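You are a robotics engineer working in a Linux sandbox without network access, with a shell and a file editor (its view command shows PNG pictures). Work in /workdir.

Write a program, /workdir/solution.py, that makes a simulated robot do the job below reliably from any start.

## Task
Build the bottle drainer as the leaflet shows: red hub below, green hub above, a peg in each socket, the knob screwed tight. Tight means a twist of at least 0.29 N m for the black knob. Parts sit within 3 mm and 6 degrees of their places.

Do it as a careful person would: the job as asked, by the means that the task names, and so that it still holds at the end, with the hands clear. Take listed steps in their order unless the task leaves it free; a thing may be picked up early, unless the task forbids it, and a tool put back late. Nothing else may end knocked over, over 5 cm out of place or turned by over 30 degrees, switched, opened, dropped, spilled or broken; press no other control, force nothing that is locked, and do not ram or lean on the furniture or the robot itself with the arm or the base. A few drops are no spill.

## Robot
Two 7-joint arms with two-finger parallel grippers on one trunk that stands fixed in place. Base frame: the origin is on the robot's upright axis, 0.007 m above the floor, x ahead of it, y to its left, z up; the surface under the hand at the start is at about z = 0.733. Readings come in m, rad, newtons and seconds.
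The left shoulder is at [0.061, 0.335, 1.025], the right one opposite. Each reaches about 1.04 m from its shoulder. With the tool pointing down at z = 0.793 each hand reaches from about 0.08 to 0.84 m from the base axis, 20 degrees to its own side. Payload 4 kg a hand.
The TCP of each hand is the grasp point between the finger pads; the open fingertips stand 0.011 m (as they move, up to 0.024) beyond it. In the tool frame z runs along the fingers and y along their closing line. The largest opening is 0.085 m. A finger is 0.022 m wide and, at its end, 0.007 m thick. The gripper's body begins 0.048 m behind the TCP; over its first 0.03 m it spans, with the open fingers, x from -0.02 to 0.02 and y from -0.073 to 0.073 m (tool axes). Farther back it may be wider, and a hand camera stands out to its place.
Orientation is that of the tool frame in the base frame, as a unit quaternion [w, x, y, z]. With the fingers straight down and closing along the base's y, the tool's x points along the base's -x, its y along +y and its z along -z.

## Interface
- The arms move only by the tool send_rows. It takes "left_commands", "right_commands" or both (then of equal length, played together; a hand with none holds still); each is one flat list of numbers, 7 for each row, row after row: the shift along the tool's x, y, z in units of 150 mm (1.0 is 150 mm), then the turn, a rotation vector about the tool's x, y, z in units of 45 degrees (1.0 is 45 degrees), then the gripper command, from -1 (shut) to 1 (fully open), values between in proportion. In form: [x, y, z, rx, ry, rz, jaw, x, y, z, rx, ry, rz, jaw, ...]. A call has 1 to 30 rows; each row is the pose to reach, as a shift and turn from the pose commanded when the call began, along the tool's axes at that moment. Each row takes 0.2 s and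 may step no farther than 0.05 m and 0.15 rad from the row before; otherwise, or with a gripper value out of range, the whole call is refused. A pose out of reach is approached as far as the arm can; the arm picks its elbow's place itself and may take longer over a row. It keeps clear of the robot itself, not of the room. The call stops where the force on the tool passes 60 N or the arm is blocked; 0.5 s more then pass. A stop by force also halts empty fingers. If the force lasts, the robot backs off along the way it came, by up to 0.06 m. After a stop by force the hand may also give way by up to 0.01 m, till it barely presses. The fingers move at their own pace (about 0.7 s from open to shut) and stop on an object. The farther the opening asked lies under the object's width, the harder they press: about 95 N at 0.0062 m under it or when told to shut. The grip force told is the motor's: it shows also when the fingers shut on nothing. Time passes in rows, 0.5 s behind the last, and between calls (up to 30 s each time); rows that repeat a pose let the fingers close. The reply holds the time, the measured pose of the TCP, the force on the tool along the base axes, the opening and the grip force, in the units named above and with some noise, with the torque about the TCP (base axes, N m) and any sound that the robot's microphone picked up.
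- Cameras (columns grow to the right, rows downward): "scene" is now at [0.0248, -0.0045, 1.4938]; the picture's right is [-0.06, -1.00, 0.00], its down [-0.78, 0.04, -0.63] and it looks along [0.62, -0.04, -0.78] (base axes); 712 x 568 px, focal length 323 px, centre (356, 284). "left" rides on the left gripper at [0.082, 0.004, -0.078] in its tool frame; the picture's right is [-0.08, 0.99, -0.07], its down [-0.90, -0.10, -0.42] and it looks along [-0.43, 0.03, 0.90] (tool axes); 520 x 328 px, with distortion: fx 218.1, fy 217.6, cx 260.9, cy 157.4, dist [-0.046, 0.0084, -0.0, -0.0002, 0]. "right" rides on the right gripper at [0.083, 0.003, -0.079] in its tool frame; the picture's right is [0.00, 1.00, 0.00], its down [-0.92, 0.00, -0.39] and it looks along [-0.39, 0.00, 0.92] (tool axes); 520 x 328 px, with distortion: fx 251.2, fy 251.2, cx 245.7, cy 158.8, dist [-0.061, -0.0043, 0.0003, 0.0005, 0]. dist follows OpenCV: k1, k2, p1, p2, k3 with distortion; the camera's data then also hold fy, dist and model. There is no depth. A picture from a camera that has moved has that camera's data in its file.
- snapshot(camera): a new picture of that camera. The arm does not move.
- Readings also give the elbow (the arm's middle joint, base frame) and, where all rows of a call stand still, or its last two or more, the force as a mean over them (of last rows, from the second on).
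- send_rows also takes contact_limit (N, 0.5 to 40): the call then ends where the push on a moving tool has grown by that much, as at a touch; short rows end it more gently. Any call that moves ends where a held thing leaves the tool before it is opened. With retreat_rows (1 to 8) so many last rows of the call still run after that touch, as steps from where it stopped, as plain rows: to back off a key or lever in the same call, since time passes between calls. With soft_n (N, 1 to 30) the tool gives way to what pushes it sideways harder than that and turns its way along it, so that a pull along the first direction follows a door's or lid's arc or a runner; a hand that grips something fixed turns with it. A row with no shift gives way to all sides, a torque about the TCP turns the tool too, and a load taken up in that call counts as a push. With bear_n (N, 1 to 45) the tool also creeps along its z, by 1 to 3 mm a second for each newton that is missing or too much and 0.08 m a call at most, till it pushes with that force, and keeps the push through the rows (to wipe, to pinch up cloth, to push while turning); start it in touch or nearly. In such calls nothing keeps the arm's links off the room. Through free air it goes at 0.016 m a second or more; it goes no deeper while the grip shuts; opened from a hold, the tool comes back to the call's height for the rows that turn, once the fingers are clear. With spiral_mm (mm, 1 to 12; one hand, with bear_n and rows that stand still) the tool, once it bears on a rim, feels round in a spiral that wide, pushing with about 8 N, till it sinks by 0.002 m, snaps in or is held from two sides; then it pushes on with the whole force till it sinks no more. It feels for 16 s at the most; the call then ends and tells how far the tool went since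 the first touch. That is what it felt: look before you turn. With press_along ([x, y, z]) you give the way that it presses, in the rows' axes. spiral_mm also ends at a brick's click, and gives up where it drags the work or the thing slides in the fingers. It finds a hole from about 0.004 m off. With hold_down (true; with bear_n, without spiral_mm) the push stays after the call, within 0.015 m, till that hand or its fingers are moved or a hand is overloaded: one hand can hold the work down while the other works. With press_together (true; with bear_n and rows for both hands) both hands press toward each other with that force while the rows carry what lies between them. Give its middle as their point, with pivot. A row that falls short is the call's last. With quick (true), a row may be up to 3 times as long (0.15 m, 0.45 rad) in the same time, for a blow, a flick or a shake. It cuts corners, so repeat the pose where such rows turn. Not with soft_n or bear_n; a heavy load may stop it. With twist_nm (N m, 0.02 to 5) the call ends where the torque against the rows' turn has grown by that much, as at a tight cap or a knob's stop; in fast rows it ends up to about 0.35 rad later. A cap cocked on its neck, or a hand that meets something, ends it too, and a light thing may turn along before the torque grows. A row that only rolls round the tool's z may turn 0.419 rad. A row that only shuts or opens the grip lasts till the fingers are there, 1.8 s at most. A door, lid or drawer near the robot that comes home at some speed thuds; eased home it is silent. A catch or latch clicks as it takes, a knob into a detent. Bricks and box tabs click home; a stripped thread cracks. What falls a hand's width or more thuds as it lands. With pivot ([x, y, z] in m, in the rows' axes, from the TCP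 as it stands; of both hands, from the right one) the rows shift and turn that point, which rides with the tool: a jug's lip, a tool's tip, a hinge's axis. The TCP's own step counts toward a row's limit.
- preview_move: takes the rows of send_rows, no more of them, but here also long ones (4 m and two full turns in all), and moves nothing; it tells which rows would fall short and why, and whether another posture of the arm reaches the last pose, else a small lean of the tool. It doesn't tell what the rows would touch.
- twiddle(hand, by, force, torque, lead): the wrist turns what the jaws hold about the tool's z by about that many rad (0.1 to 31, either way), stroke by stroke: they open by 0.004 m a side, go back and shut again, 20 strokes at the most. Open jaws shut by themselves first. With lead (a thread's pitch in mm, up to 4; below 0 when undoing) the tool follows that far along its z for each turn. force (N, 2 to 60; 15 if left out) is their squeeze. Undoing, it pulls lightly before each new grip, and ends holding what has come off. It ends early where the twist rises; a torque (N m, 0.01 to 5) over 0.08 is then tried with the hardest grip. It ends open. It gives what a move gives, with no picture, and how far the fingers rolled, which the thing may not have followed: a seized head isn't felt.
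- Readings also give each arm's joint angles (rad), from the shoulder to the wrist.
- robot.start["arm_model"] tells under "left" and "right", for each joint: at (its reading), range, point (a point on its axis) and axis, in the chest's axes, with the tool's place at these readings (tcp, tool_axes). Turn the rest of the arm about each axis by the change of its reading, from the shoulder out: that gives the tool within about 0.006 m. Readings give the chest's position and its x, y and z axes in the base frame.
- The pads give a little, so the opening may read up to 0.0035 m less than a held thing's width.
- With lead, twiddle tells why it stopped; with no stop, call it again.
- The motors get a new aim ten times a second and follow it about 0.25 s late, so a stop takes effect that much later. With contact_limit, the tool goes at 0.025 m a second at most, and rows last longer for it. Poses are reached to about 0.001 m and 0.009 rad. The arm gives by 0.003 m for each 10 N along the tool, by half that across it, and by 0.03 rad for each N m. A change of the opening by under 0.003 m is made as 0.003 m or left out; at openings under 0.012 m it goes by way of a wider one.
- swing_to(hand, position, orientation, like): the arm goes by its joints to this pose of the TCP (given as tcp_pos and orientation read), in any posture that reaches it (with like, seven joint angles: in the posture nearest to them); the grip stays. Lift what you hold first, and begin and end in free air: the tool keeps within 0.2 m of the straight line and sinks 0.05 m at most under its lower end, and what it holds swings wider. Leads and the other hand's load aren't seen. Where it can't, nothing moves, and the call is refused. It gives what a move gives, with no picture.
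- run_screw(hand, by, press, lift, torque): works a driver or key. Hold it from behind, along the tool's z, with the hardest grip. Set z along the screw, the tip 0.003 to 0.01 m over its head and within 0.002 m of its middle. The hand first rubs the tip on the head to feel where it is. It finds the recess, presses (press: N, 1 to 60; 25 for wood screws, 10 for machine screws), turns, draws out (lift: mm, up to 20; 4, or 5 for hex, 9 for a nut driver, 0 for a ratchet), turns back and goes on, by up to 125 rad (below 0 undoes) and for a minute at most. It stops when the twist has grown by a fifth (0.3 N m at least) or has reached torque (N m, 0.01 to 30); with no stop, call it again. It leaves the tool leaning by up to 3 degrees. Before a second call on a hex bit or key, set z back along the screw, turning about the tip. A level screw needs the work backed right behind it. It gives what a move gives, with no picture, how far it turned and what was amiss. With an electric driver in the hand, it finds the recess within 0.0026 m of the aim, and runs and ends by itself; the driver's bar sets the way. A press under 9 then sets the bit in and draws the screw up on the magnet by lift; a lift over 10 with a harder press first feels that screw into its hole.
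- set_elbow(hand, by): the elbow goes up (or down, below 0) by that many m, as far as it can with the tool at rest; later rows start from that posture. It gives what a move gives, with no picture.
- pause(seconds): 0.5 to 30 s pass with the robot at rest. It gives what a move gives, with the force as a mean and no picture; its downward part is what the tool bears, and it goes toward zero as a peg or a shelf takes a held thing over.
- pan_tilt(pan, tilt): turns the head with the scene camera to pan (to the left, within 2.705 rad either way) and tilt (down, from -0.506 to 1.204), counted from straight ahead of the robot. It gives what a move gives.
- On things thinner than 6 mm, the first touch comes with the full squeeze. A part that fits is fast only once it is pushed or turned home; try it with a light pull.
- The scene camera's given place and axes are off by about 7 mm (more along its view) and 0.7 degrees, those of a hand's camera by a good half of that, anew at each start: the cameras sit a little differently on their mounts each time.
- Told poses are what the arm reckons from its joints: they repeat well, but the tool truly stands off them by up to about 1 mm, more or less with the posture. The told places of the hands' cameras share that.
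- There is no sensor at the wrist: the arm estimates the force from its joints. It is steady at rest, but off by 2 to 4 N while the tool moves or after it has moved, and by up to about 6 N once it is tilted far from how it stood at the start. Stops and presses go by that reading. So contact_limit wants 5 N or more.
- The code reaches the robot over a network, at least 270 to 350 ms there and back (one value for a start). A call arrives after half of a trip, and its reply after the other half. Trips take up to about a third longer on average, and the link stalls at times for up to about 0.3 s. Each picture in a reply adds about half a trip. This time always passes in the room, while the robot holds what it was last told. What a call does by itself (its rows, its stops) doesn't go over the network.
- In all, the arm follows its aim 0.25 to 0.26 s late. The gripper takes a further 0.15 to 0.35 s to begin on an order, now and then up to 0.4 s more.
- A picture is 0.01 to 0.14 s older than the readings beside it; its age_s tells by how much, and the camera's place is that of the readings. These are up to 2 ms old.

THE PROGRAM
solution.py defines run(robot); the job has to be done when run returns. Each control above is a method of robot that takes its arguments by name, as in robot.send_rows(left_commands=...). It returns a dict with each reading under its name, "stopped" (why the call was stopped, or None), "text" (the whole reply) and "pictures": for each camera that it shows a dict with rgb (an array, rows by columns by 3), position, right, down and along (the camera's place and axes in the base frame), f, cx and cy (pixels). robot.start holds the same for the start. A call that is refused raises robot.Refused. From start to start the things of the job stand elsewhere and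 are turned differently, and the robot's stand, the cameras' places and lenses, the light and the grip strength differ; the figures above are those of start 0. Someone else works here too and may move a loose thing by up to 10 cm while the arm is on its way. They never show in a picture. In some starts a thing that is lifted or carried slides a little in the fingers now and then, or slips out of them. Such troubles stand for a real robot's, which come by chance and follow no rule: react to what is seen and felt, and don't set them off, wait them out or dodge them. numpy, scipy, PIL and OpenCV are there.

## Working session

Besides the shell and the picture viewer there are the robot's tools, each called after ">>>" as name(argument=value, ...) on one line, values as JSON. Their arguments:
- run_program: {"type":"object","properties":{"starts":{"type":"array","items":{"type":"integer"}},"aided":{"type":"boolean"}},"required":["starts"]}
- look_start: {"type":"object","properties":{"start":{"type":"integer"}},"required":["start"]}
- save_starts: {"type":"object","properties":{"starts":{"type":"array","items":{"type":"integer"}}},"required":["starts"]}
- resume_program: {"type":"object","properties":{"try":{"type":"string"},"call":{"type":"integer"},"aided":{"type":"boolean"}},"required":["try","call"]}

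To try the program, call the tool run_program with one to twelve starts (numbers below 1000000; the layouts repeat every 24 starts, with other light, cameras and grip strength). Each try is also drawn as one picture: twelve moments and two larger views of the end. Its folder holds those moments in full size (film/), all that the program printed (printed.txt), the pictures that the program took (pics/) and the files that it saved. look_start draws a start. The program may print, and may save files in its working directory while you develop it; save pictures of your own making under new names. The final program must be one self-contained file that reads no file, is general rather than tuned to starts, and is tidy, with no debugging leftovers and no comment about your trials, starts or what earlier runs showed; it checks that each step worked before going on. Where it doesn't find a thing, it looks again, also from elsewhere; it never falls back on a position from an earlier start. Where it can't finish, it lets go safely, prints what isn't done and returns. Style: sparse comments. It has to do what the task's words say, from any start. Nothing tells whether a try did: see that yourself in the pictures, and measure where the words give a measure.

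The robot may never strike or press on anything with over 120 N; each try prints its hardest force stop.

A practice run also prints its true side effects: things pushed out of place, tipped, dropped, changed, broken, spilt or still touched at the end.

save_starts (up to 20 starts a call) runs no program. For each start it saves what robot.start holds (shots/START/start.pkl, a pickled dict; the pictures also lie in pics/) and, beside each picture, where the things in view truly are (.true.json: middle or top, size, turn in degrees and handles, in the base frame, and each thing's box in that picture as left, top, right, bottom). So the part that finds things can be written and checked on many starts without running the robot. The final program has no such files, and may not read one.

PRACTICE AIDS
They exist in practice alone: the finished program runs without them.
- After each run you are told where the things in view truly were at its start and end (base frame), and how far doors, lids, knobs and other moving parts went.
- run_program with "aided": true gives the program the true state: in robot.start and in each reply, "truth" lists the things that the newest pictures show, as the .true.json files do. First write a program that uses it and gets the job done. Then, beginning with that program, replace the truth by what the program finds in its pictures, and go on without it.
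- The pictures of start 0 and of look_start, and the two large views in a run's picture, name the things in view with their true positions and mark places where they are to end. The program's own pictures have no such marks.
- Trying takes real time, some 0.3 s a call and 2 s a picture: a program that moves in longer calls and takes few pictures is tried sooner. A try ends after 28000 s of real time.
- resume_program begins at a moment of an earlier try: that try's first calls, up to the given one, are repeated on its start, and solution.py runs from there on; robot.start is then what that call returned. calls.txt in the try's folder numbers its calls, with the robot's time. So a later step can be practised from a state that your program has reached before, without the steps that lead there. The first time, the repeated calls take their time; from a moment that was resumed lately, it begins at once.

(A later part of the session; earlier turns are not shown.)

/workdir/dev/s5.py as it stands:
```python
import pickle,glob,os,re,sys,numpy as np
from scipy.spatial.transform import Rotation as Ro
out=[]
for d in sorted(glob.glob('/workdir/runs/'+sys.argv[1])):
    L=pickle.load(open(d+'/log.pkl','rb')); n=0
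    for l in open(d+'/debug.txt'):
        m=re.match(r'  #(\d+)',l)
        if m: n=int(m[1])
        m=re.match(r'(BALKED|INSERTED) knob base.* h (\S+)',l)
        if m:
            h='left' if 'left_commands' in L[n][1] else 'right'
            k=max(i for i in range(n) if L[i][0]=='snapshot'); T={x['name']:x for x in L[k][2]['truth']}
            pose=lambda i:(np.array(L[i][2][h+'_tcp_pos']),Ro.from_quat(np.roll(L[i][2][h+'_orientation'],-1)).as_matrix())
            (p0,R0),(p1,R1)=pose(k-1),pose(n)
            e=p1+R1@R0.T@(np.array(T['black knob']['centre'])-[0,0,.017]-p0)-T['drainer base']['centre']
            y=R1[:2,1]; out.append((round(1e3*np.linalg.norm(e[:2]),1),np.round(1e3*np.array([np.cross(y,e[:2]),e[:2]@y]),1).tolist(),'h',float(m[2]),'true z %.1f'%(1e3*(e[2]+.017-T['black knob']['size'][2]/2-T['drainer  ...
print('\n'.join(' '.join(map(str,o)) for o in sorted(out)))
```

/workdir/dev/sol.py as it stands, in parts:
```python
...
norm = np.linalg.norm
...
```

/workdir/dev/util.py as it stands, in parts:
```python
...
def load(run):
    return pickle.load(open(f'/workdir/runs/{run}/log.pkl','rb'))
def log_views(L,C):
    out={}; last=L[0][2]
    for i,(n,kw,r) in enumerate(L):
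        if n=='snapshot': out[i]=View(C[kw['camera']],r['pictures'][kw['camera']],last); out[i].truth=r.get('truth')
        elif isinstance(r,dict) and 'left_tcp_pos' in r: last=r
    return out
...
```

```bash
cd /workdir; cat ev.sh; grep -n "TRACK base\|SNAG\|TURNED\|STUD\|SLID" runs/024_start145/debug.txt | cut -c1-130 | tail -62; cd dev; python s5.py '024_*' | tail -20
```

```text
#!/bin/bash
# ev.sh run [from] [to] : events with call numbers
awk -v a=${2:-0} -v b=${3:-99999} '/^  #/{n=substr($1,2)+0; next} n>=a&&n<=b{print n, $0}' /workdir/runs/$1/debug.txt | grep -v "${V:-^$}" | grep "${G:-.}" | tr -s ' ' | cut -c1-${W:-170}
497:TRACK base True ag 0.73 vis 0.81 d [ 0.8  0.  -0.1] r [-0.   0.   0.1] | green hub err [-0.9  0.7  0.1] tilt 0.5/0 dyaw 0.1
505:TRACK base True ag 0.69 vis 0.91 d [ 0.1 -0.1  0. ] r [-0.  0. -0.] | peg err [-0.4  0.9 -0. ] tilt 42.7/42
527:TRACK base True ag 0.72 vis 0.71 d [ 0.9 -0.9  0.4] r [0.  0.  0.1] | base err [ 1.3 -0.5  0.2] tilt 0.0/0 dyaw 0.9
535:STUD d [ 0.5 -0.  -1.3] r [0. 0. 0.] h -0.4 base err [ 1.1 -0.6  0.2] tilt 0.0/0 dyaw 0.9
537:TURNED 0.87 False h -0.7
540:TRACK base True ag 0.76 vis 0.69 d [ 0.6 -0.1  0.3] r [ 0.   0.  -0.1] | base err [0.7 0.3 0.5] tilt 0.0/0 dyaw 0.7
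547:TURNED 2.36 False h 0.2
550:TRACK base True ag 0.76 vis 0.69 d [0.1 0.2 0.2] r [0. 0. 0.] | base err [0.8 0.6 0.7] tilt 0.0/0 dyaw 0.8
557:TURNED 2.36 False h -0.2
560:TRACK base True ag 0.77 vis 0.69 d [-0.2 -0.2  0.1] r [ 0.  0. -0.] | base err [1.6 0.3 0.7] tilt 0.0/0 dyaw 0.8
567:TURNED 2.36 False h 0.0
570:TRACK base True ag 0.77 vis 0.69 d [ 0.2 -0.   0.1] r [ 0.  0. -0.] | base err [0.8 0.3 0.8] tilt 0.0/0 dyaw 0.7
577:TURNED 2.36 False h -1.8
580:TRACK base True ag 0.77 vis 0.69 d [ 0.1  0.  -0.1] r [0. 0. 0.] | base err [0.9 0.3 0.7] tilt 0.0/0 dyaw 0.8
587:TURNED 2.36 False h -1.5
590:TRACK base True ag 0.76 vis 0.68 d [0.3 0.3 0.2] r [0. 0. 0.] | base err [1.2 0.6 0.9] tilt 0.0/0 dyaw 0.8
597:TURNED 1.57 False h -2.8
600:TRACK base True ag 0.76 vis 0.68 d [ 0.1 -0.5 -0. ] r [ 0.  0. -0.] | base err [1.3 0.1 0.9] tilt 0.0/0 dyaw 0.7
607:TURNED 1.57 False h -2.9
610:TRACK base True ag 0.77 vis 0.68 d [-0.1  0.4 -0.1] r [0. 0. 0.] | base err [1.2 0.5 0.8] tilt 0.0/0 dyaw 0.8
617:TURNED 1.57 False h -3.0
620:TRACK base True ag 0.77 vis 0.68 d [ 0.2 -0.2 -0. ] r [ 0.  0. -0.] | base err [1.4 0.2 0.8] tilt 0.0/0 dyaw 0.8
627:TURNED 1.57 False h -3.1
630:TRACK base True ag 0.76 vis 0.68 d [ 0.1 -0.   0. ] r [ 0.  0. -0.] | base err [1.5 0.2 0.8] tilt 0.0/0 dyaw 0.7
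637:TURNED 1.57 False h -3.9
640:TRACK base True ag 0.76 vis 0.68 d [-0.2  0.1 -0.1] r [ 0.  0. -0.] | base err [1.3 0.3 0.7] tilt 0.0/0 dyaw 0.7
647:TURNED 1.57 False h -5.5
650:TRACK base True ag 0.78 vis 0.69 d [0.1 0.1 0.1] r [0. 0. 0.] | base err [1.5 0.5 0.8] tilt 0.0/0 dyaw 0.7
657:TURNED 1.57 False h -5.1
660:TRACK base True ag 0.77 vis 0.69 d [-0.3 -0.2 -0. ] r [ 0.   0.  -0.1] | base err [1.2 0.2 0.7] tilt 0.0/0 dyaw 0.6
667:TURNED 1.57 False h -4.0
670:TRACK base True ag 0.78 vis 0.69 d [-0.1 -0.2  0.2] r [ 0.  0. -0.] | base err [1. 0. 1.] tilt 0.0/0 dyaw 0.6
677:TURNED 1.62 False h -5.7
680:TRACK base True ag 0.77 vis 0.68 d [ 0.2  0.3 -0.2] r [ 0.  0. -0.] | base err [1.3 0.3 0.7] tilt 0.0/0 dyaw 0.6
687:TURNED 1.62 False h -6.2
690:TRACK base True ag 0.74 vis 0.66 d [-0.1 -0.2  0. ] r [ 0.  0. -0.] | base err [1.1 0.1 0.8] tilt 0.0/0 dyaw 0.6
697:TURNED 1.62 False h -5.9
700:TRACK base True ag 0.72 vis 0.60 d [ 0.7 -0.5  0.1] r [0.  0.  0.1] | base err [ 1.8 -0.4  0.9] tilt 0.0/0 dyaw 0.7
707:TURNED 1.62 False h -6.2
710:TRACK base True ag 0.75 vis 0.66 d [0.1 0.6 0.1] r [ 0.   0.  -0.2] | base err [0.9 0.2 0.9] tilt 0.0/0 dyaw 0.5
717:TURNED 1.62 False h -5.4
720:TRACK base True ag 0.72 vis 0.62 d [ 0.  -0.   0.1] r [-0. -0.  0.] | base err [0.9 0.1 1. ] tilt 0.0/0 dyaw 0.6
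727:TURNED 1.62 False h -6.9
730:TRACK base True ag 0.74 vis 0.68 d [0.5 0.3 0. ] r [ 0. -0.  0.] | base err [1.4 0.4 1. ] tilt 0.0/0 dyaw 0.6
737:TURNED 1.62 False h -6.9
740:TRACK base True ag 0.73 vis 0.69 d [ 0.1 -0.2 -0.1] r [0. 0. 0.] | base err [1.5 0.2 0.9] tilt 0.0/0 dyaw 0.6
747:TURNED 0.45 True h -7.3
750:TRACK base True ag 0.74 vis 0.68 d [ 1.1 -0.4 -0. ] r [ 0.  -0.   0.6] | base err [ 0.6 -0.2  0.9] tilt 0.0/0 dyaw 1.2
757:TURNED 0.10 True h -6.3
769:TRACK base True ag 0.72 vis 2.80 d [-0.   0.1 -1.2] r [ 0.  -0.   0.8] | base err [ 0.6 -0.2 -0.3] tilt 0.0/0 dyaw 1.0
770:TRACK base True ag 0.72 vis 2.80 d [ 0.1  0.  -0.2] r [ 0. -0. -0.] | peg err [-0.1  0.2  0.4] tilt 42.3/43
772:TRACK base True ag 0.72 vis 2.80 d [ 0.  0. -0.] r [ 0. -0. -0.] | peg err [-0.1  1.   0.5] tilt 42.3/43
774:TRACK base True ag 0.73 vis 2.80 d [-0.  0. -0.] r [ 0. -0. -0.] | peg err [ 1.2  1.  -0.1] tilt 43.0/43
776:TRACK base True ag 0.73 vis 2.80 d [0. 0. 0.] r [ 0. -0.  0.] | peg err [ 0.2 -0.2  0.5] tilt 42.4/43
778:TRACK base True ag 0.73 vis 2.80 d [ 0.  0. -0.] r [ 0. -0. -0.] | peg err [1. 0. 0.] tilt 42.8/43
780:TRACK base True ag 0.73 vis 2.80 d [ 0. -0. -0.] r [ 0. -0.  0.] | peg err [0.9 0.7 0.1] tilt 42.9/43
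782:TRACK base True ag 0.73 vis 2.80 d [ 0.  0. -0.] r [ 0. -0. -0.] | peg err [0.1 0.8 0.3] tilt 43.0/43
784:TRACK base True ag 0.73 vis 2.80 d [ 0.  0. -0.] r [ 0. -0.  0.] | peg err [-0.1 -0.2  0.7] tilt 42.6/43
786:TRACK base True ag 0.73 vis 2.80 d [-0.  0.  0.] r [ 0. -0.  0.] | peg err [0.  1.4 0.4] tilt 42.9/43
788:TRACK base True ag 0.74 vis 2.80 d [-0.  0.  0.] r [ 0. -0. -0.] | peg err [ 1.4  0.7 -0.3] tilt 42.5/42
790:TRACK base True ag 0.74 vis 2.80 d [0. 0. 0.] r [-0. -0.  0.] | peg err [ 1.8  0.3 -0.3] tilt 42.1/42
792:TRACK base True ag 0.75 vis 2.80 d [ 0. -0.  0.] r [ 0. -0.  0.] | peg err [0.8 0.6 0.9] tilt 42.5/43
0.2 [-0.0, -0.2] h -0.3 true z -4.4 tilt 0 138
0.4 [-0.4, 0.0] h 1.4 true z -2.8 tilt 0 146
0.4 [0.3, 0.4] h -0.4 true z -3.3 tilt 0 145
0.5 [0.4, -0.4] h 0.1 true z -3.4 tilt 0 141
0.5 [0.5, -0.1] h 2.5 true z -1.7 tilt 0 146
0.6 [-0.4, 0.4] h 0.5 true z -2.8 tilt 0 148
0.7 [-0.3, -0.7] h -1.3 true z -4.2 tilt 0 143
0.7 [-0.1, -0.7] h 0.3 true z -2.0 tilt 0 150
1.1 [1.1, 0.1] h -1.3 true z -3.6 tilt 0 142
1.2 [-0.7, -1.0] h -0.9 true z -3.7 tilt 1 147
1.2 [1.2, -0.2] h 3.3 true z 0.5 tilt 1 147
1.3 [-0.3, 1.2] h 0.2 true z -4.4 tilt 0 140
1.3 [1.3, 0.1] h 3.3 true z -1.3 tilt 0 140
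1.5 [-0.2, -1.5] h 0.7 true z -2.6 tilt 0 149
1.5 [0.4, 1.4] h -0.6 true z -4.1 tilt 0 144
1.6 [-1.6, -0.4] h 3.4 true z -0.8 tilt 0 146
3.4 [2.2, 2.6] h 3.2 true z -0.3 tilt 0 144/workdir/dev/s5.py:16: DeprecationWarning: Arrays of 2-dimensional vectors are deprecated. Use arrays of 3-dimensional vectors instead. (deprecated in NumPy 2.0)
  y=R1[:2,1]; out.append((round(1e3*np.linalg.norm(e[:2]),1),np.round(1e3*np.array([np.cross(y,e[:2]),e[:2]@y]),1).tolist(),'h',float(m[2]),'true z %.1f'%(1e3*(e[2]+.017-T['black knob']['size'][2]/2-T['drainer base']['size'][2]/2)),'tilt',T['black knob']['tilt'],d[-3:]))
```

```bash
cd /workdir; G="TRACK base\|SNAG\|SLID\|GRASP\|INSERTED\|ROUTE\|SURVEY" W=120 ./ev.sh 024_start145 0 400 | awk '/SNAG|SLID|ROUTE|SURVEY/ || /d \[ ?-?[2-9]/ || /d \[ ?-?[0-9][0-9]/' ; cd dev; python - <<'E'
from util import *
L=load('024_start145'); last=None
for i,(n,k,r) in enumerate(L):
    if isinstance(r,dict) and n in('snapshot','start'):
        for x in r.get('truth') or []:
            if x['name']=='drainer base' and (last is None or np.linalg.norm(np.subtract(x['centre'],last))>0.0015): print(i,x['centre'],x['yaw']); last=x['centre']
E
```

```text
34 SURVEY base err [ 0.1 0.6 -0.9] tilt 0.0/0 dyaw 0.2
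34 SURVEY red hub err [-0.4 0.7 -0.3] tilt 0.0/0 dyaw 0.1
34 SURVEY green hub err [ 0.6 0.6 -0.7] tilt 0.0/0 dyaw 0.1
34 SURVEY knob err [ 1. -0.9 -1.1] tilt 0.0/0 dyaw 0.6
74 HOLD SLID phi 60 ag 0.33 vis 0.61 d [ 0.3 -0.4 -0.2] r [ 0.1 0.1 -0.1] | peg err [-0.4 -0. 0. ] tilt 40.0/40
75 ROUTE blocked 127.6
75 SNAG the peg has slid in the fingers
0 [0.681, -0.007, 0.839] -45.0
57 [0.683, -0.008, 0.839] -45.0
104 [0.681, -0.008, 0.839] -45.0
146 [0.682, -0.006, 0.839] -44.0
209 [0.684, -0.007, 0.839] -44.0
318 [0.685, -0.005, 0.839] -44.0
339 [0.687, -0.005, 0.839] -44.0
519 [0.689, -0.006, 0.839] -44.0
551 [0.691, -0.006, 0.839] -44.0
```

>>> run_program(starts=[151,152,153,154,155,156,157,158,159,160,161,162], aided=true)

```text
start 151: the program ran to its end; ended at 906 s after 473 calls; force stops 0; side effects: none; picture: runs/025_start151/film.png
truly, at the start (base frame, m): drainer base middle [0.462, -0.152, 0.853], turned -171.0 degrees; white peg middle [0.61, 0.069, 0.818], turned 43.0 degrees; white peg middle [0.659, 0.056, 0.818], turned 73.0 degrees; white peg middle [0.707, 0.043, 0.818], turned -74.0 degrees; white peg middle [0.598, 0.022, 0.818], turned 80.0 degrees; white peg middle [0.646, 0.009, 0.818], turned -41.0 degrees; white peg middle [0.695, -0.004, 0.818], turned -19.0 degrees; red hub middle [0.431, 0.088, 0.79], turned -66.0 degrees; white peg middle [0.504, -0.387, 0.818], turned -101.0 degrees; white peg middle [0.55, -0.367, 0.818], turned -82.0 degrees; white peg middle [0.596, -0.348, 0.818], turned 142.0 degrees; white peg middle [0.522, -0.431, 0.818], turned 119.0 degrees; white peg middle [0.568, -0.412, 0.818], turned -91.0 degrees; white peg middle [0.615, -0.392, 0.818], turned -2.0 degrees; green hub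 middle [0.354, -0.403, 0.79], turned -127.0 degrees; black knob middle [0.512, -0.548, 0.764], turned -176.0 degrees
truly, at the end (base frame, m): drainer base middle [0.462, -0.151, 0.853], turned -170.0 degrees; white peg middle [0.486, -0.085, 0.84], turned 42.0 degrees; white peg middle [0.517, -0.106, 0.925], turned 82.0 degrees; white peg middle [0.396, -0.127, 0.925], turned -152.0 degrees; white peg middle [0.393, -0.164, 0.84], turned 97.0 degrees; white peg middle [0.451, -0.081, 0.925], turned -20.0 degrees; white peg middle [0.474, -0.221, 0.925], turned -48.0 degrees; red hub middle [0.463, -0.151, 0.82], turned 70.0 degrees; white peg middle [0.439, -0.218, 0.84], turned -46.0 degrees; white peg middle [0.529, -0.176, 0.925], turned -63.0 degrees; white peg middle [0.408, -0.196, 0.925], turned 169.0 degrees; white peg middle [0.532, -0.139, 0.84], turned 92.0 degrees; white peg middle [0.509, -0.205, 0.84], turned -113.0 degrees; white peg middle [0.417, -0.097, 0.84], turned 49.0 degrees; green hub middle [0.463, -0.151, 0.905], turned -110.0 degrees; black knob middle [0.462, -0.151, 0.965], turned 20.0 degrees
truly, parts that move: green mailer front wall turns from 90 (shut) to 0 (open) degrees: 0 at the start, 0 to 0 on the way, 0 at the end
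The drainer is built and the knob is tight.
BALKED knob base [0. 0.] h 3.3
calls 474 real 1027 cpu 60

start 152: the program ran to its end; ended at 945 s after 476 calls; force stops 0; side effects: none; picture: runs/025_start152/film.png
truly, at the start (base frame, m): drainer base middle [0.598, -0.155, 0.853], turned -91.0 degrees; white peg middle [0.601, 0.098, 0.819], turned -126.0 degrees; white peg middle [0.645, 0.077, 0.819], turned -148.0 degrees; white peg middle [0.689, 0.055, 0.819], turned 86.0 degrees; white peg middle [0.58, 0.056, 0.819], turned -24.0 degrees; white peg middle [0.624, 0.034, 0.819], turned -10.0 degrees; white peg middle [0.668, 0.013, 0.819], turned -24.0 degrees; red hub middle [0.378, -0.327, 0.791], turned -149.0 degrees; white peg middle [0.497, -0.352, 0.819], turned -94.0 degrees; white peg middle [0.544, -0.366, 0.819], turned 162.0 degrees; white peg middle [0.591, -0.38, 0.819], turned -129.0 degrees; white peg middle [0.484, -0.397, 0.819], turned 110.0 degrees; white peg middle [0.531, -0.411, 0.819], turned -63.0 degrees; white peg middle [0.578, -0.425, 0.819], turned 3.0 degrees; green hub middle [0.393, -0.154, 0.791], turned -177.0 degrees; black knob middle [0.486, -0.488, 0.766], turned 52.0 degrees
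truly, at the end (base frame, m): drainer base middle [0.598, -0.156, 0.853], turned -90.0 degrees; white peg middle [0.658, -0.19, 0.84], turned -72.0 degrees; white peg middle [0.667, -0.158, 0.924], turned -118.0 degrees; white peg middle [0.634, -0.097, 0.924], turned 122.0 degrees; white peg middle [0.658, -0.121, 0.84], turned -68.0 degrees; white peg middle [0.598, -0.086, 0.84], turned 9.0 degrees; white peg middle [0.631, -0.217, 0.924], turned -46.0 degrees; red hub middle [0.598, -0.156, 0.821], turned -90.0 degrees; white peg middle [0.565, -0.095, 0.924], turned -77.0 degrees; white peg middle [0.562, -0.215, 0.924], turned 175.0 degrees; white peg middle [0.538, -0.191, 0.84], turned -109.0 degrees; white peg middle [0.529, -0.154, 0.924], turned 119.0 degrees; white peg middle [0.598, -0.225, 0.84], turned -47.0 degrees; white peg middle [0.538, -0.121, 0.84], turned 52.0 degrees; green hub middle [0.598, -0.156, 0.904], turned -152.0 degrees; black knob middle [0.598, -0.156, 0.962], turned 4.0 degrees
truly, parts that move: green mailer front wall turns from 90 (shut) to 0 (open) degrees: 0 at the start, 0 to 0 on the way, 0 at the end
The drainer is built and the knob is tight.
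MOVED green hub [0.393, -0.154, 0.791] [0.398, -0.246, 0.791 | SNAG the green hub isn't where it should be | BALKED knob base [0. 0.] h 3.2
calls 477 real 1050 cpu 60

start 153: the program ran to its end; ended at 1051 s after 513 calls; force stops 0; side effects: none; picture: runs/025_start153/film.png
truly, at the start (base frame, m): drainer base middle [0.47, -0.026, 0.847], turned -160.0 degrees; white peg middle [0.554, 0.193, 0.813], turned 93.0 degrees; white peg middle [0.597, 0.215, 0.813], turned 3.0 degrees; white peg middle [0.64, 0.238, 0.813], turned 136.0 degrees; white peg middle [0.576, 0.152, 0.813], turned -118.0 degrees; white peg middle [0.619, 0.174, 0.813], turned 44.0 degrees; white peg middle [0.662, 0.197, 0.813], turned 42.0 degrees; red hub middle [0.362, -0.274, 0.786], turned -40.0 degrees; white peg middle [0.5, -0.315, 0.813], turned 78.0 degrees; white peg middle [0.547, -0.302, 0.813], turned 107.0 degrees; white peg middle [0.593, -0.289, 0.813], turned 105.0 degrees; white peg middle [0.512, -0.36, 0.813], turned 42.0 degrees; white peg middle [0.559, -0.347, 0.813], turned 90.0 degrees; white peg middle [0.605, -0.334, 0.813], turned -102.0 degrees; green hub middle [0.386, 0.225, 0.786], turned -26.0 degrees; black knob middle [0.64, -0.428, 0.762], turned 169.0 degrees
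truly, at the end (base frame, m): drainer base middle [0.47, -0.026, 0.847], turned -158.0 degrees; white peg middle [0.496, -0.089, 0.917], turned 48.0 degrees; white peg middle [0.478, 0.042, 0.835], turned 19.0 degrees; white peg middle [0.532, 0.001, 0.835], turned 161.0 degrees; white peg middle [0.538, -0.035, 0.917], turned -145.0 degrees; white peg middle [0.415, 0.016, 0.835], turned -53.0 degrees; white peg middle [0.407, -0.052, 0.835], turned -41.0 degrees; red hub middle [0.47, -0.026, 0.815], turned -157.0 degrees; white peg middle [0.524, -0.067, 0.835], turned 108.0 degrees; white peg middle [0.512, 0.028, 0.917], turned 150.0 degrees; white peg middle [0.402, -0.016, 0.917], turned 56.0 degrees; white peg middle [0.461, -0.093, 0.835], turned 62.0 degrees; white peg middle [0.444, 0.038, 0.917], turned 128.0 degrees; white peg middle [0.428, -0.079, 0.917], turned -66.0 degrees; green hub middle [0.47, -0.026, 0.897], turned -38.0 degrees; black knob middle [0.47, -0.026, 0.955], turned -143.0 degrees
truly, parts that move: green mailer right front ear turns from 90 (shut) to 0 (open) degrees: -0 at the start, -0 to -0 on the way, -0 at the end; green mailer front wall turns from 90 (shut) to 0 (open) degrees: 0 at the start, 0 to 0 on the way, 0 at the end
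The drainer is built and the knob is tight.

calls 514 real 1204 cpu 73

start 154: the program ran to its end; ended at 1102 s after 564 calls; force stops 0; side effects: none; picture: runs/025_start154/film.png
truly, at the start (base frame, m): drainer base middle [0.66, 0.093, 0.845], turned -19.0 degrees; white peg middle [0.613, 0.301, 0.811], turned -142.0 degrees; white peg middle [0.655, 0.325, 0.811], turned -78.0 degrees; white peg middle [0.698, 0.35, 0.811], turned -112.0 degrees; white peg middle [0.636, 0.26, 0.811], turned 19.0 degrees; white peg middle [0.679, 0.285, 0.811], turned -23.0 degrees; white peg middle [0.721, 0.309, 0.811], turned 53.0 degrees; red hub middle [0.535, -0.278, 0.783], turned 11.0 degrees; white peg middle [0.6, -0.147, 0.811], turned 38.0 degrees; white peg middle [0.646, -0.128, 0.811], turned -145.0 degrees; white peg middle [0.691, -0.108, 0.811], turned -82.0 degrees; white peg middle [0.619, -0.19, 0.811], turned 40.0 degrees; white peg middle [0.664, -0.171, 0.811], turned 41.0 degrees; white peg middle [0.709, -0.152, 0.811], turned 27.0 degrees; green hub middle [0.476, 0.117, 0.783], turned 160.0 degrees; black knob middle [0.847, -0.209, 0.759], turned 14.0 degrees
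truly, at the end (base frame, m): drainer base middle [0.66, 0.093, 0.845], turned -19.0 degrees; white peg middle [0.647, 0.16, 0.832], turned -143.0 degrees; white peg middle [0.639, 0.027, 0.915], turned -123.0 degrees; white peg middle [0.615, 0.144, 0.915], turned -130.0 degrees; white peg middle [0.609, 0.047, 0.832], turned -4.0 degrees; white peg middle [0.682, 0.158, 0.915], turned -27.0 degrees; white peg middle [0.593, 0.079, 0.915], turned -3.0 degrees; red hub middle [0.66, 0.092, 0.813], turned 101.0 degrees; white peg middle [0.726, 0.07, 0.832], turned 79.0 degrees; white peg middle [0.674, 0.024, 0.832], turned -177.0 degrees; white peg middle [0.595, 0.115, 0.832], turned -62.0 degrees; white peg middle [0.712, 0.138, 0.832], turned 56.0 degrees; white peg middle [0.728, 0.107, 0.915], turned 54.0 degrees; white peg middle [0.707, 0.041, 0.915], turned 33.0 degrees; green hub middle [0.661, 0.093, 0.896], turned 162.0 degrees; black knob middle [0.66, 0.093, 0.954], turned -146.0 degrees
truly, parts that move: green mailer right front ear turns from 90 (shut) to 0 (open) degrees: -0 at the start, -0 to -0 on the way, -0 at the end; green mailer front wall turns from 90 (shut) to 0 (open) degrees: 0 at the start, 0 to 0 on the way, 0 at the end
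The drainer is built and the knob is tight.
MEASURED d [ 0.1 -0.6 -0.1] r [ 0.2 -0.  -0.1] | peg err [ 0
calls 565 real 1224 cpu 66

start 155: the program ran to its end; ended at 988 s after 499 calls; force stops 0; side effects: none; picture: runs/025_start155/film.png
truly, at the start (base frame, m): drainer base middle [0.666, -0.011, 0.847], turned 0.0 degrees; white peg middle [0.599, 0.222, 0.814], turned -58.0 degrees; white peg middle [0.64, 0.199, 0.814], turned 180.0 degrees; white peg middle [0.68, 0.176, 0.814], turned -78.0 degrees; white peg middle [0.577, 0.184, 0.814], turned -77.0 degrees; white peg middle [0.617, 0.16, 0.814], turned -164.0 degrees; white peg middle [0.657, 0.137, 0.814], turned -52.0 degrees; red hub middle [0.487, -0.135, 0.788], turned -56.0 degrees; white peg middle [0.637, -0.181, 0.814], turned 61.0 degrees; white peg middle [0.683, -0.185, 0.814], turned 13.0 degrees; white peg middle [0.729, -0.189, 0.814], turned -71.0 degrees; white peg middle [0.633, -0.225, 0.814], turned 162.0 degrees; white peg middle [0.679, -0.229, 0.814], turned -49.0 degrees; white peg middle [0.725, -0.233, 0.814], turned -61.0 degrees; green hub middle [0.475, 0.264, 0.788], turned 110.0 degrees; black knob middle [0.808, -0.222, 0.765], turned 69.0 degrees
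truly, at the end (base frame, m): drainer base middle [0.666, -0.011, 0.847], turned 0.0 degrees; white peg middle [0.699, 0.046, 0.835], turned -77.0 degrees; white peg middle [0.723, 0.022, 0.913], turned -135.0 degrees; white peg middle [0.723, -0.043, 0.913], turned -93.0 degrees; white peg middle [0.732, -0.011, 0.835], turned -137.0 degrees; white peg middle [0.634, 0.045, 0.835], turned -51.0 degrees; white peg middle [0.634, -0.068, 0.835], turned -105.0 degrees; red hub middle [0.667, -0.011, 0.816], turned -60.0 degrees; white peg middle [0.7, -0.068, 0.835], turned 78.0 degrees; white peg middle [0.666, 0.055, 0.913], turned -8.0 degrees; white peg middle [0.667, -0.076, 0.914], turned -61.0 degrees; white peg middle [0.601, -0.011, 0.835], turned 165.0 degrees; white peg middle [0.61, -0.044, 0.913], turned -33.0 degrees; white peg middle [0.61, 0.021, 0.914], turned 4.0 degrees; green hub middle [0.666, -0.011, 0.895], turned 60.0 degrees; black knob middle [0.666, -0.011, 0.95], turned 53.0 degrees
The drainer is built and the knob is tight.

calls 500 real 1144 cpu 93

start 156: the program ran to its end; ended at 938 s after 481 calls; force stops 0; side effects: none; picture: runs/025_start156/film.png
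truly, at the start (base frame, m): drainer base middle [0.66, 0.304, 0.85], turned -70.0 degrees; white peg middle [0.621, 0.486, 0.816], turned 114.0 degrees; white peg middle [0.668, 0.492, 0.816], turned 32.0 degrees; white peg middle [0.716, 0.498, 0.816], turned 87.0 degrees; white peg middle [0.626, 0.441, 0.816], turned 138.0 degrees; white peg middle [0.674, 0.447, 0.816], turned -167.0 degrees; white peg middle [0.722, 0.453, 0.816], turned 9.0 degrees; red hub middle [0.475, 0.44, 0.789], turned -174.0 degrees; white peg middle [0.668, 0.073, 0.816], turned -163.0 degrees; white peg middle [0.708, 0.046, 0.816], turned -85.0 degrees; white peg middle [0.748, 0.02, 0.816], turned -93.0 degrees; white peg middle [0.642, 0.034, 0.816], turned -37.0 degrees; white peg middle [0.683, 0.008, 0.816], turned 57.0 degrees; white peg middle [0.723, -0.019, 0.816], turned -135.0 degrees; green hub middle [0.48, 0.045, 0.789], turned 164.0 degrees; black knob middle [0.435, 0.168, 0.765], turned -25.0 degrees
truly, at the end (base frame, m): drainer base middle [0.66, 0.304, 0.85], turned -69.0 degrees; white peg middle [0.711, 0.26, 0.919], turned -179.0 degrees; white peg middle [0.647, 0.238, 0.919], turned 6.0 degrees; white peg middle [0.596, 0.282, 0.919], turned 4.0 degrees; white peg middle [0.637, 0.368, 0.837], turned 174.0 degrees; white peg middle [0.673, 0.371, 0.919], turned -165.0 degrees; white peg middle [0.609, 0.348, 0.919], turned 35.0 degrees; red hub middle [0.66, 0.304, 0.818], turned 170.0 degrees; white peg middle [0.704, 0.356, 0.837], turned -115.0 degrees; white peg middle [0.593, 0.316, 0.837], turned 154.0 degrees; white peg middle [0.724, 0.326, 0.919], turned -97.0 degrees; white peg middle [0.727, 0.292, 0.837], turned -74.0 degrees; white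 peg middle [0.683, 0.24, 0.837], turned 46.0 degrees; white peg middle [0.616, 0.252, 0.837], turned -71.0 degrees; green hub middle [0.66, 0.304, 0.9], turned -131.0 degrees; black knob middle [0.66, 0.304, 0.957], turned -89.0 degrees
The drainer is built and the knob is tight.
BALKED knob base [0. 0.] h 3.5
calls 482 real 1100 cpu 80

start 157: the program ran to its end; ended at 1060 s after 547 calls; force stops 0; side effects: none; picture: runs/025_start157/film.png
truly, at the start (base frame, m): drainer base middle [0.583, 0.094, 0.848], turned -84.0 degrees; white peg middle [0.637, 0.247, 0.814], turned -118.0 degrees; white peg middle [0.669, 0.283, 0.814], turned -73.0 degrees; white peg middle [0.702, 0.319, 0.814], turned -113.0 degrees; white peg middle [0.671, 0.216, 0.814], turned 8.0 degrees; white peg middle [0.704, 0.252, 0.814], turned 4.0 degrees; white peg middle [0.736, 0.288, 0.814], turned 6.0 degrees; red hub middle [0.484, 0.341, 0.787], turned 6.0 degrees; white peg middle [0.564, -0.195, 0.814], turned -77.0 degrees; white peg middle [0.602, -0.165, 0.814], turned 161.0 degrees; white peg middle [0.64, -0.136, 0.814], turned 18.0 degrees; white peg middle [0.592, -0.231, 0.814], turned -17.0 degrees; white peg middle [0.63, -0.202, 0.814], turned 21.0 degrees; white peg middle [0.668, -0.172, 0.814], turned 127.0 degrees; green hub middle [0.433, -0.163, 0.787], turned 141.0 degrees; black knob middle [0.603, -0.304, 0.762], turned 177.0 degrees
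truly, at the end (base frame, m): drainer base middle [0.583, 0.093, 0.848], turned -83.0 degrees; white peg middle [0.529, 0.053, 0.835], turned -158.0 degrees; white peg middle [0.61, 0.156, 0.917], turned -71.0 degrees; white peg middle [0.624, 0.039, 0.917], turned -68.0 degrees; white peg middle [0.575, 0.161, 0.835], turned -1.0 degrees; white peg middle [0.556, 0.031, 0.917], turned 3.0 degrees; white peg middle [0.515, 0.085, 0.917], turned 71.0 degrees; red hub middle [0.583, 0.094, 0.816], turned -23.0 degrees; white peg middle [0.637, 0.135, 0.835], turned -45.0 degrees; white peg middle [0.52, 0.12, 0.835], turned -160.0 degrees; white peg middle [0.646, 0.067, 0.835], turned 75.0 degrees; white peg middle [0.591, 0.026, 0.835], turned -1.0 degrees; white peg middle [0.651, 0.102, 0.917], turned 22.0 degrees; white peg middle [0.542, 0.148, 0.917], turned 142.0 degrees; green hub middle [0.583, 0.094, 0.898], turned 157.0 degrees; black knob middle [0.583, 0.093, 0.955], turned -130.0 degrees
truly, parts that move: green mailer right front ear turns from 90 (shut) to 0 (open) degrees: -0 at the start, -0 to -0 on the way, -0 at the end
The drainer is built and the knob is tight.

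calls 548 real 1279 cpu 73

start 158: the program ran to its end; ended at 1006 s after 527 calls; force stops 1, the hardest at 60 N; side effects: none; picture: runs/025_start158/film.png
truly, at the start (base frame, m): drainer base middle [0.682, -0.075, 0.843], turned -2.0 degrees; white peg middle [0.608, 0.191, 0.811], turned -115.0 degrees; white peg middle [0.654, 0.192, 0.811], turned 134.0 degrees; white peg middle [0.701, 0.192, 0.811], turned -37.0 degrees; white peg middle [0.608, 0.146, 0.811], turned -103.0 degrees; white peg middle [0.655, 0.147, 0.811], turned 117.0 degrees; white peg middle [0.701, 0.147, 0.811], turned -65.0 degrees; red hub middle [0.487, 0.083, 0.785], turned -118.0 degrees; white peg middle [0.655, -0.227, 0.811], turned 65.0 degrees; white peg middle [0.695, -0.25, 0.811], turned -38.0 degrees; white peg middle [0.736, -0.273, 0.811], turned 142.0 degrees; white peg middle [0.633, -0.266, 0.811], turned 113.0 degrees; white peg middle [0.673, -0.289, 0.811], turned 75.0 degrees; white peg middle [0.714, -0.312, 0.811], turned -155.0 degrees; green hub middle [0.538, -0.336, 0.785], turned 77.0 degrees; black knob middle [0.617, -0.388, 0.761], turned 172.0 degrees
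truly, at the end (base frame, m): drainer base middle [0.683, -0.075, 0.843], turned -2.0 degrees; white peg middle [0.718, -0.02, 0.831], turned -106.0 degrees; white peg middle [0.741, -0.044, 0.91], turned 144.0 degrees; white peg middle [0.625, -0.107, 0.91], turned -88.0 degrees; white peg middle [0.749, -0.078, 0.831], turned -139.0 degrees; white peg middle [0.739, -0.11, 0.91], turned 106.0 degrees; white peg middle [0.685, -0.01, 0.91], turned -49.0 degrees; red hub middle [0.683, -0.076, 0.812], turned -122.0 degrees; white peg middle [0.714, -0.134, 0.831], turned 76.0 degrees; white peg middle [0.649, -0.132, 0.831], turned -79.0 degrees; white peg middle [0.627, -0.041, 0.91], turned -148.0 degrees; white peg middle [0.617, -0.074, 0.831], turned 136.0 degrees; white peg middle [0.652, -0.018, 0.831], turned 103.0 degrees; white peg middle [0.681, -0.141, 0.91], turned -155.0 degrees; green hub middle [0.683, -0.076, 0.892], turned 118.0 degrees; black knob middle [0.683, -0.075, 0.947], turned 123.0 degrees
truly, parts that move: green mailer front wall turns from 90 (shut) to 0 (open) degrees: 0 at the start, 0 to 0 on the way, 0 at the end; green mailer right front ear turns from 90 (shut) to 0 (open) degrees: -0 at the start, -0 to -0 on the way, -0 at the end
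The drainer is built and the knob is tight.

calls 528 real 1150 cpu 67

start 159: the program ran to its end; ended at 1116 s after 558 calls; force stops 1, the hardest at 60 N; side effects: none; picture: runs/025_start159/film.png
truly, at the start (base frame, m): drainer base middle [0.625, 0.043, 0.845], turned -111.0 degrees; white peg middle [0.576, 0.303, 0.81], turned 115.0 degrees; white peg middle [0.626, 0.303, 0.81], turned 165.0 degrees; white peg middle [0.676, 0.302, 0.81], turned -177.0 degrees; white peg middle [0.575, 0.255, 0.81], turned 132.0 degrees; white peg middle [0.625, 0.254, 0.81], turned 53.0 degrees; white peg middle [0.675, 0.254, 0.81], turned -34.0 degrees; red hub middle [0.419, 0.095, 0.782], turned 160.0 degrees; white peg middle [0.619, -0.176, 0.81], turned -1.0 degrees; white peg middle [0.643, -0.219, 0.81], turned -104.0 degrees; white peg middle [0.667, -0.263, 0.81], turned 98.0 degrees; white peg middle [0.577, -0.199, 0.81], turned 109.0 degrees; white peg middle [0.601, -0.243, 0.81], turned -137.0 degrees; white peg middle [0.625, -0.287, 0.81], turned -117.0 degrees; green hub middle [0.43, -0.328, 0.782], turned -127.0 degrees; black knob middle [0.61, -0.365, 0.757], turned 66.0 degrees
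truly, at the end (base frame, m): drainer base middle [0.627, 0.042, 0.845], turned -108.0 degrees; white peg middle [0.697, 0.057, 0.832], turned 150.0 degrees; white peg middle [0.558, 0.028, 0.832], turned 128.0 degrees; white peg middle [0.68, 0.089, 0.917], turned 179.0 degrees; white peg middle [0.675, -0.01, 0.832], turned 90.0 degrees; white peg middle [0.65, 0.11, 0.832], turned 57.0 degrees; white peg middle [0.58, 0.095, 0.832], turned -63.0 degrees; red hub middle [0.628, 0.042, 0.812], turned 132.0 degrees; white peg middle [0.605, -0.025, 0.832], turned -10.0 degrees; white peg middle [0.575, -0.005, 0.917], turned -74.0 degrees; white peg middle [0.642, -0.027, 0.917], turned 144.0 degrees; white peg middle [0.695, 0.02, 0.917], turned 177.0 degrees; white peg middle [0.613, 0.111, 0.917], turned -36.0 degrees; white peg middle [0.561, 0.064, 0.917], turned -87.0 degrees; green hub middle [0.628, 0.042, 0.897], turned -168.0 degrees; black knob middle [0.627, 0.042, 0.957], turned 101.0 degrees
truly, parts that move: green mailer right inner wall turns from 90 (shut) to 0 (open) degrees: 0 at the start, 0 to 0 on the way, 0 at the end; green mailer right wall top turns from 90 (shut) to 0 (open) degrees: 0 at the start, 0 to 0 on the way, 0 at the end; green mailer right front ear turns from 90 (shut) to 0 (open) degrees: -0 at the start, -0 to -0 on the way, -0 at the end
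The drainer is built and the knob is tight.

calls 559 real 1325 cpu 84

start 160: the program ran to its end; ended at 1011 s after 496 calls; force stops 0; side effects: none; picture: runs/025_start160/film.png
truly, at the start (base frame, m): drainer base middle [0.523, 0.172, 0.829], turned 119.0 degrees; white peg middle [0.485, 0.42, 0.797], turned 51.0 degrees; white peg middle [0.531, 0.421, 0.797], turned 62.0 degrees; white peg middle [0.577, 0.422, 0.797], turned 161.0 degrees; white peg middle [0.485, 0.376, 0.797], turned 163.0 degrees; white peg middle [0.532, 0.376, 0.797], turned 171.0 degrees; white peg middle [0.578, 0.377, 0.797], turned -70.0 degrees; red hub middle [0.43, -0.134, 0.771], turned 164.0 degrees; white peg middle [0.529, 0.004, 0.797], turned -69.0 degrees; white peg middle [0.576, 0.005, 0.797], turned -23.0 degrees; white peg middle [0.622, 0.006, 0.797], turned -56.0 degrees; white peg middle [0.53, -0.04, 0.797], turned -107.0 degrees; white peg middle [0.577, -0.039, 0.797], turned -14.0 degrees; white peg middle [0.623, -0.038, 0.797], turned -51.0 degrees; green hub middle [0.323, 0.457, 0.771], turned 117.0 degrees; black knob middle [0.563, -0.106, 0.747], turned -31.0 degrees
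truly, at the end (base frame, m): drainer base middle [0.523, 0.172, 0.829], turned 119.0 degrees; white peg middle [0.579, 0.137, 0.896], turned 163.0 degrees; white peg middle [0.49, 0.116, 0.817], turned 17.0 degrees; white peg middle [0.557, 0.229, 0.817], turned 102.0 degrees; white peg middle [0.581, 0.203, 0.896], turned 144.0 degrees; white peg middle [0.491, 0.229, 0.817], turned -171.0 degrees; white peg middle [0.589, 0.171, 0.817], turned -165.0 degrees; red hub middle [0.523, 0.172, 0.799], turned -121.0 degrees; white peg middle [0.555, 0.115, 0.817], turned -57.0 degrees; white peg middle [0.467, 0.207, 0.896], turned -17.0 degrees; white peg middle [0.525, 0.238, 0.896], turned -28.0 degrees; white peg middle [0.458, 0.173, 0.817], turned -129.0 degrees; white peg middle [0.465, 0.141, 0.896], turned 70.0 degrees; white peg middle [0.521, 0.106, 0.896], turned -49.0 degrees; green hub middle [0.523, 0.172, 0.878], turned 58.0 degrees; black knob middle [0.523, 0.172, 0.933], turned -174.0 degrees
truly, parts that move: green mailer right inner wall turns from 90 (shut) to 0 (open) degrees: 0 at the start, 0 to 0 on the way, 0 at the end
The drainer is built and the knob is tight.

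calls 497 real 1189 cpu 80

start 161: the program ran to its end; ended at 948 s after 481 calls; force stops 0; side effects: none; picture: runs/025_start161/film.png
truly, at the start (base frame, m): drainer base middle [0.622, 0.108, 0.842], turned -149.0 degrees; white peg middle [0.483, 0.368, 0.808], turned -62.0 degrees; white peg middle [0.53, 0.379, 0.808], turned -160.0 degrees; white peg middle [0.577, 0.39, 0.808], turned 92.0 degrees; white peg middle [0.493, 0.324, 0.808], turned 129.0 degrees; white peg middle [0.54, 0.334, 0.808], turned 126.0 degrees; white peg middle [0.587, 0.345, 0.808], turned -30.0 degrees; red hub middle [0.455, -0.111, 0.781], turned -92.0 degrees; white peg middle [0.672, -0.027, 0.808], turned -29.0 degrees; white peg middle [0.72, -0.033, 0.808], turned 167.0 degrees; white peg middle [0.767, -0.039, 0.808], turned -80.0 degrees; white peg middle [0.667, -0.073, 0.808], turned 165.0 degrees; white peg middle [0.714, -0.079, 0.808], turned 62.0 degrees; white peg middle [0.762, -0.084, 0.808], turned 131.0 degrees; green hub middle [0.425, 0.041, 0.781], turned -49.0 degrees; black knob middle [0.596, -0.211, 0.757], turned -165.0 degrees
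truly, at the end (base frame, m): drainer base middle [0.623, 0.105, 0.842], turned -146.0 degrees; white peg middle [0.691, 0.109, 0.911], turned -48.0 degrees; white peg middle [0.594, 0.044, 0.911], turned 161.0 degrees; white peg middle [0.619, 0.172, 0.829], turned 89.0 degrees; white peg middle [0.662, 0.049, 0.91], turned 81.0 degrees; white peg middle [0.654, 0.166, 0.91], turned 145.0 degrees; white peg middle [0.568, 0.067, 0.829], turned -51.0 degrees; red hub middle [0.624, 0.105, 0.81], turned -26.0 degrees; white peg middle [0.685, 0.075, 0.829], turned -11.0 degrees; white peg middle [0.629, 0.037, 0.829], turned 137.0 degrees; white peg middle [0.557, 0.101, 0.911], turned -3.0 degrees; white peg middle [0.68, 0.143, 0.829], turned 116.0 degrees; white peg middle [0.563, 0.134, 0.829], turned 73.0 degrees; white peg middle [0.587, 0.161, 0.91], turned 108.0 degrees; green hub middle [0.624, 0.105, 0.891], turned -26.0 degrees; black knob middle [0.623, 0.105, 0.948], turned -93.0 degrees
truly, parts that move: green mailer right inner wall turns from 90 (shut) to 0 (open) degrees: 0 at the start, 0 to 0 on the way, 0 at the end; green mailer right wall top turns from 90 (shut) to 0 (open) degrees: 0 at the start, 0 to 0 on the way, 0 at the end; green mailer right outer wall turns from 90 (shut) to 0 (open) degrees: 0 at the start, 0 to 0 on the way, 0 at the end; green mailer right front ear turns from 90 (shut) to 0 (open) degrees: -0 at the start, -0 to -0 on the way, -0 at the end; green mailer right back ear turns from 90 (shut) to 0 (open) degrees: 0 at the start, 0 to 0 on the way, 0 at the end
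The drainer is built and the knob is tight.

calls 482 real 1085 cpu 59

start 162: the program ran to its end; ended at 999 s after 503 calls; force stops 0; side effects: none; picture: runs/025_start162/film.png
truly, at the start (base frame, m): drainer base middle [0.594, 0.02, 0.845], turned -151.0 degrees; white peg middle [0.545, 0.27, 0.809], turned -158.0 degrees; white peg middle [0.593, 0.285, 0.809], turned 3.0 degrees; white peg middle [0.642, 0.3, 0.809], turned -104.0 degrees; white peg middle [0.559, 0.224, 0.809], turned -169.0 degrees; white peg middle [0.607, 0.238, 0.809], turned -37.0 degrees; white peg middle [0.656, 0.253, 0.809], turned 165.0 degrees; red hub middle [0.338, 0.145, 0.781], turned 131.0 degrees; white peg middle [0.54, -0.145, 0.809], turned -115.0 degrees; white peg middle [0.589, -0.158, 0.809], turned 114.0 degrees; white peg middle [0.638, -0.172, 0.809], turned 56.0 degrees; white peg middle [0.527, -0.192, 0.809], turned -125.0 degrees; white peg middle [0.576, -0.205, 0.809], turned -93.0 degrees; white peg middle [0.625, -0.219, 0.809], turned -35.0 degrees; green hub middle [0.438, -0.277, 0.781], turned 20.0 degrees; black knob middle [0.375, -0.061, 0.755], turned -79.0 degrees
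truly, at the end (base frame, m): drainer base middle [0.594, 0.019, 0.845], turned -151.0 degrees; white peg middle [0.658, 0.053, 0.832], turned -88.0 degrees; white peg middle [0.666, 0.018, 0.918], turned 42.0 degrees; white peg middle [0.597, 0.091, 0.832], turned -134.0 degrees; white peg middle [0.656, -0.019, 0.832], turned -169.0 degrees; white peg middle [0.631, 0.081, 0.918], turned -39.0 degrees; white peg middle [0.531, -0.015, 0.832], turned 127.0 degrees; red hub middle [0.595, 0.019, 0.811], turned 28.0 degrees; white peg middle [0.593, -0.053, 0.832], turned -134.0 degrees; white peg middle [0.63, -0.043, 0.918], turned 136.0 degrees; white peg middle [0.523, 0.019, 0.918], turned 86.0 degrees; white peg middle [0.533, 0.057, 0.832], turned -113.0 degrees; white peg middle [0.558, -0.043, 0.918], turned -128.0 degrees; white peg middle [0.559, 0.081, 0.918], turned -18.0 degrees; green hub middle [0.595, 0.019, 0.898], turned 150.0 degrees; black knob middle [0.594, 0.019, 0.958], turned -77.0 degrees
The drainer is built and the knob is tight.

calls 504 real 1145 cpu 85
```

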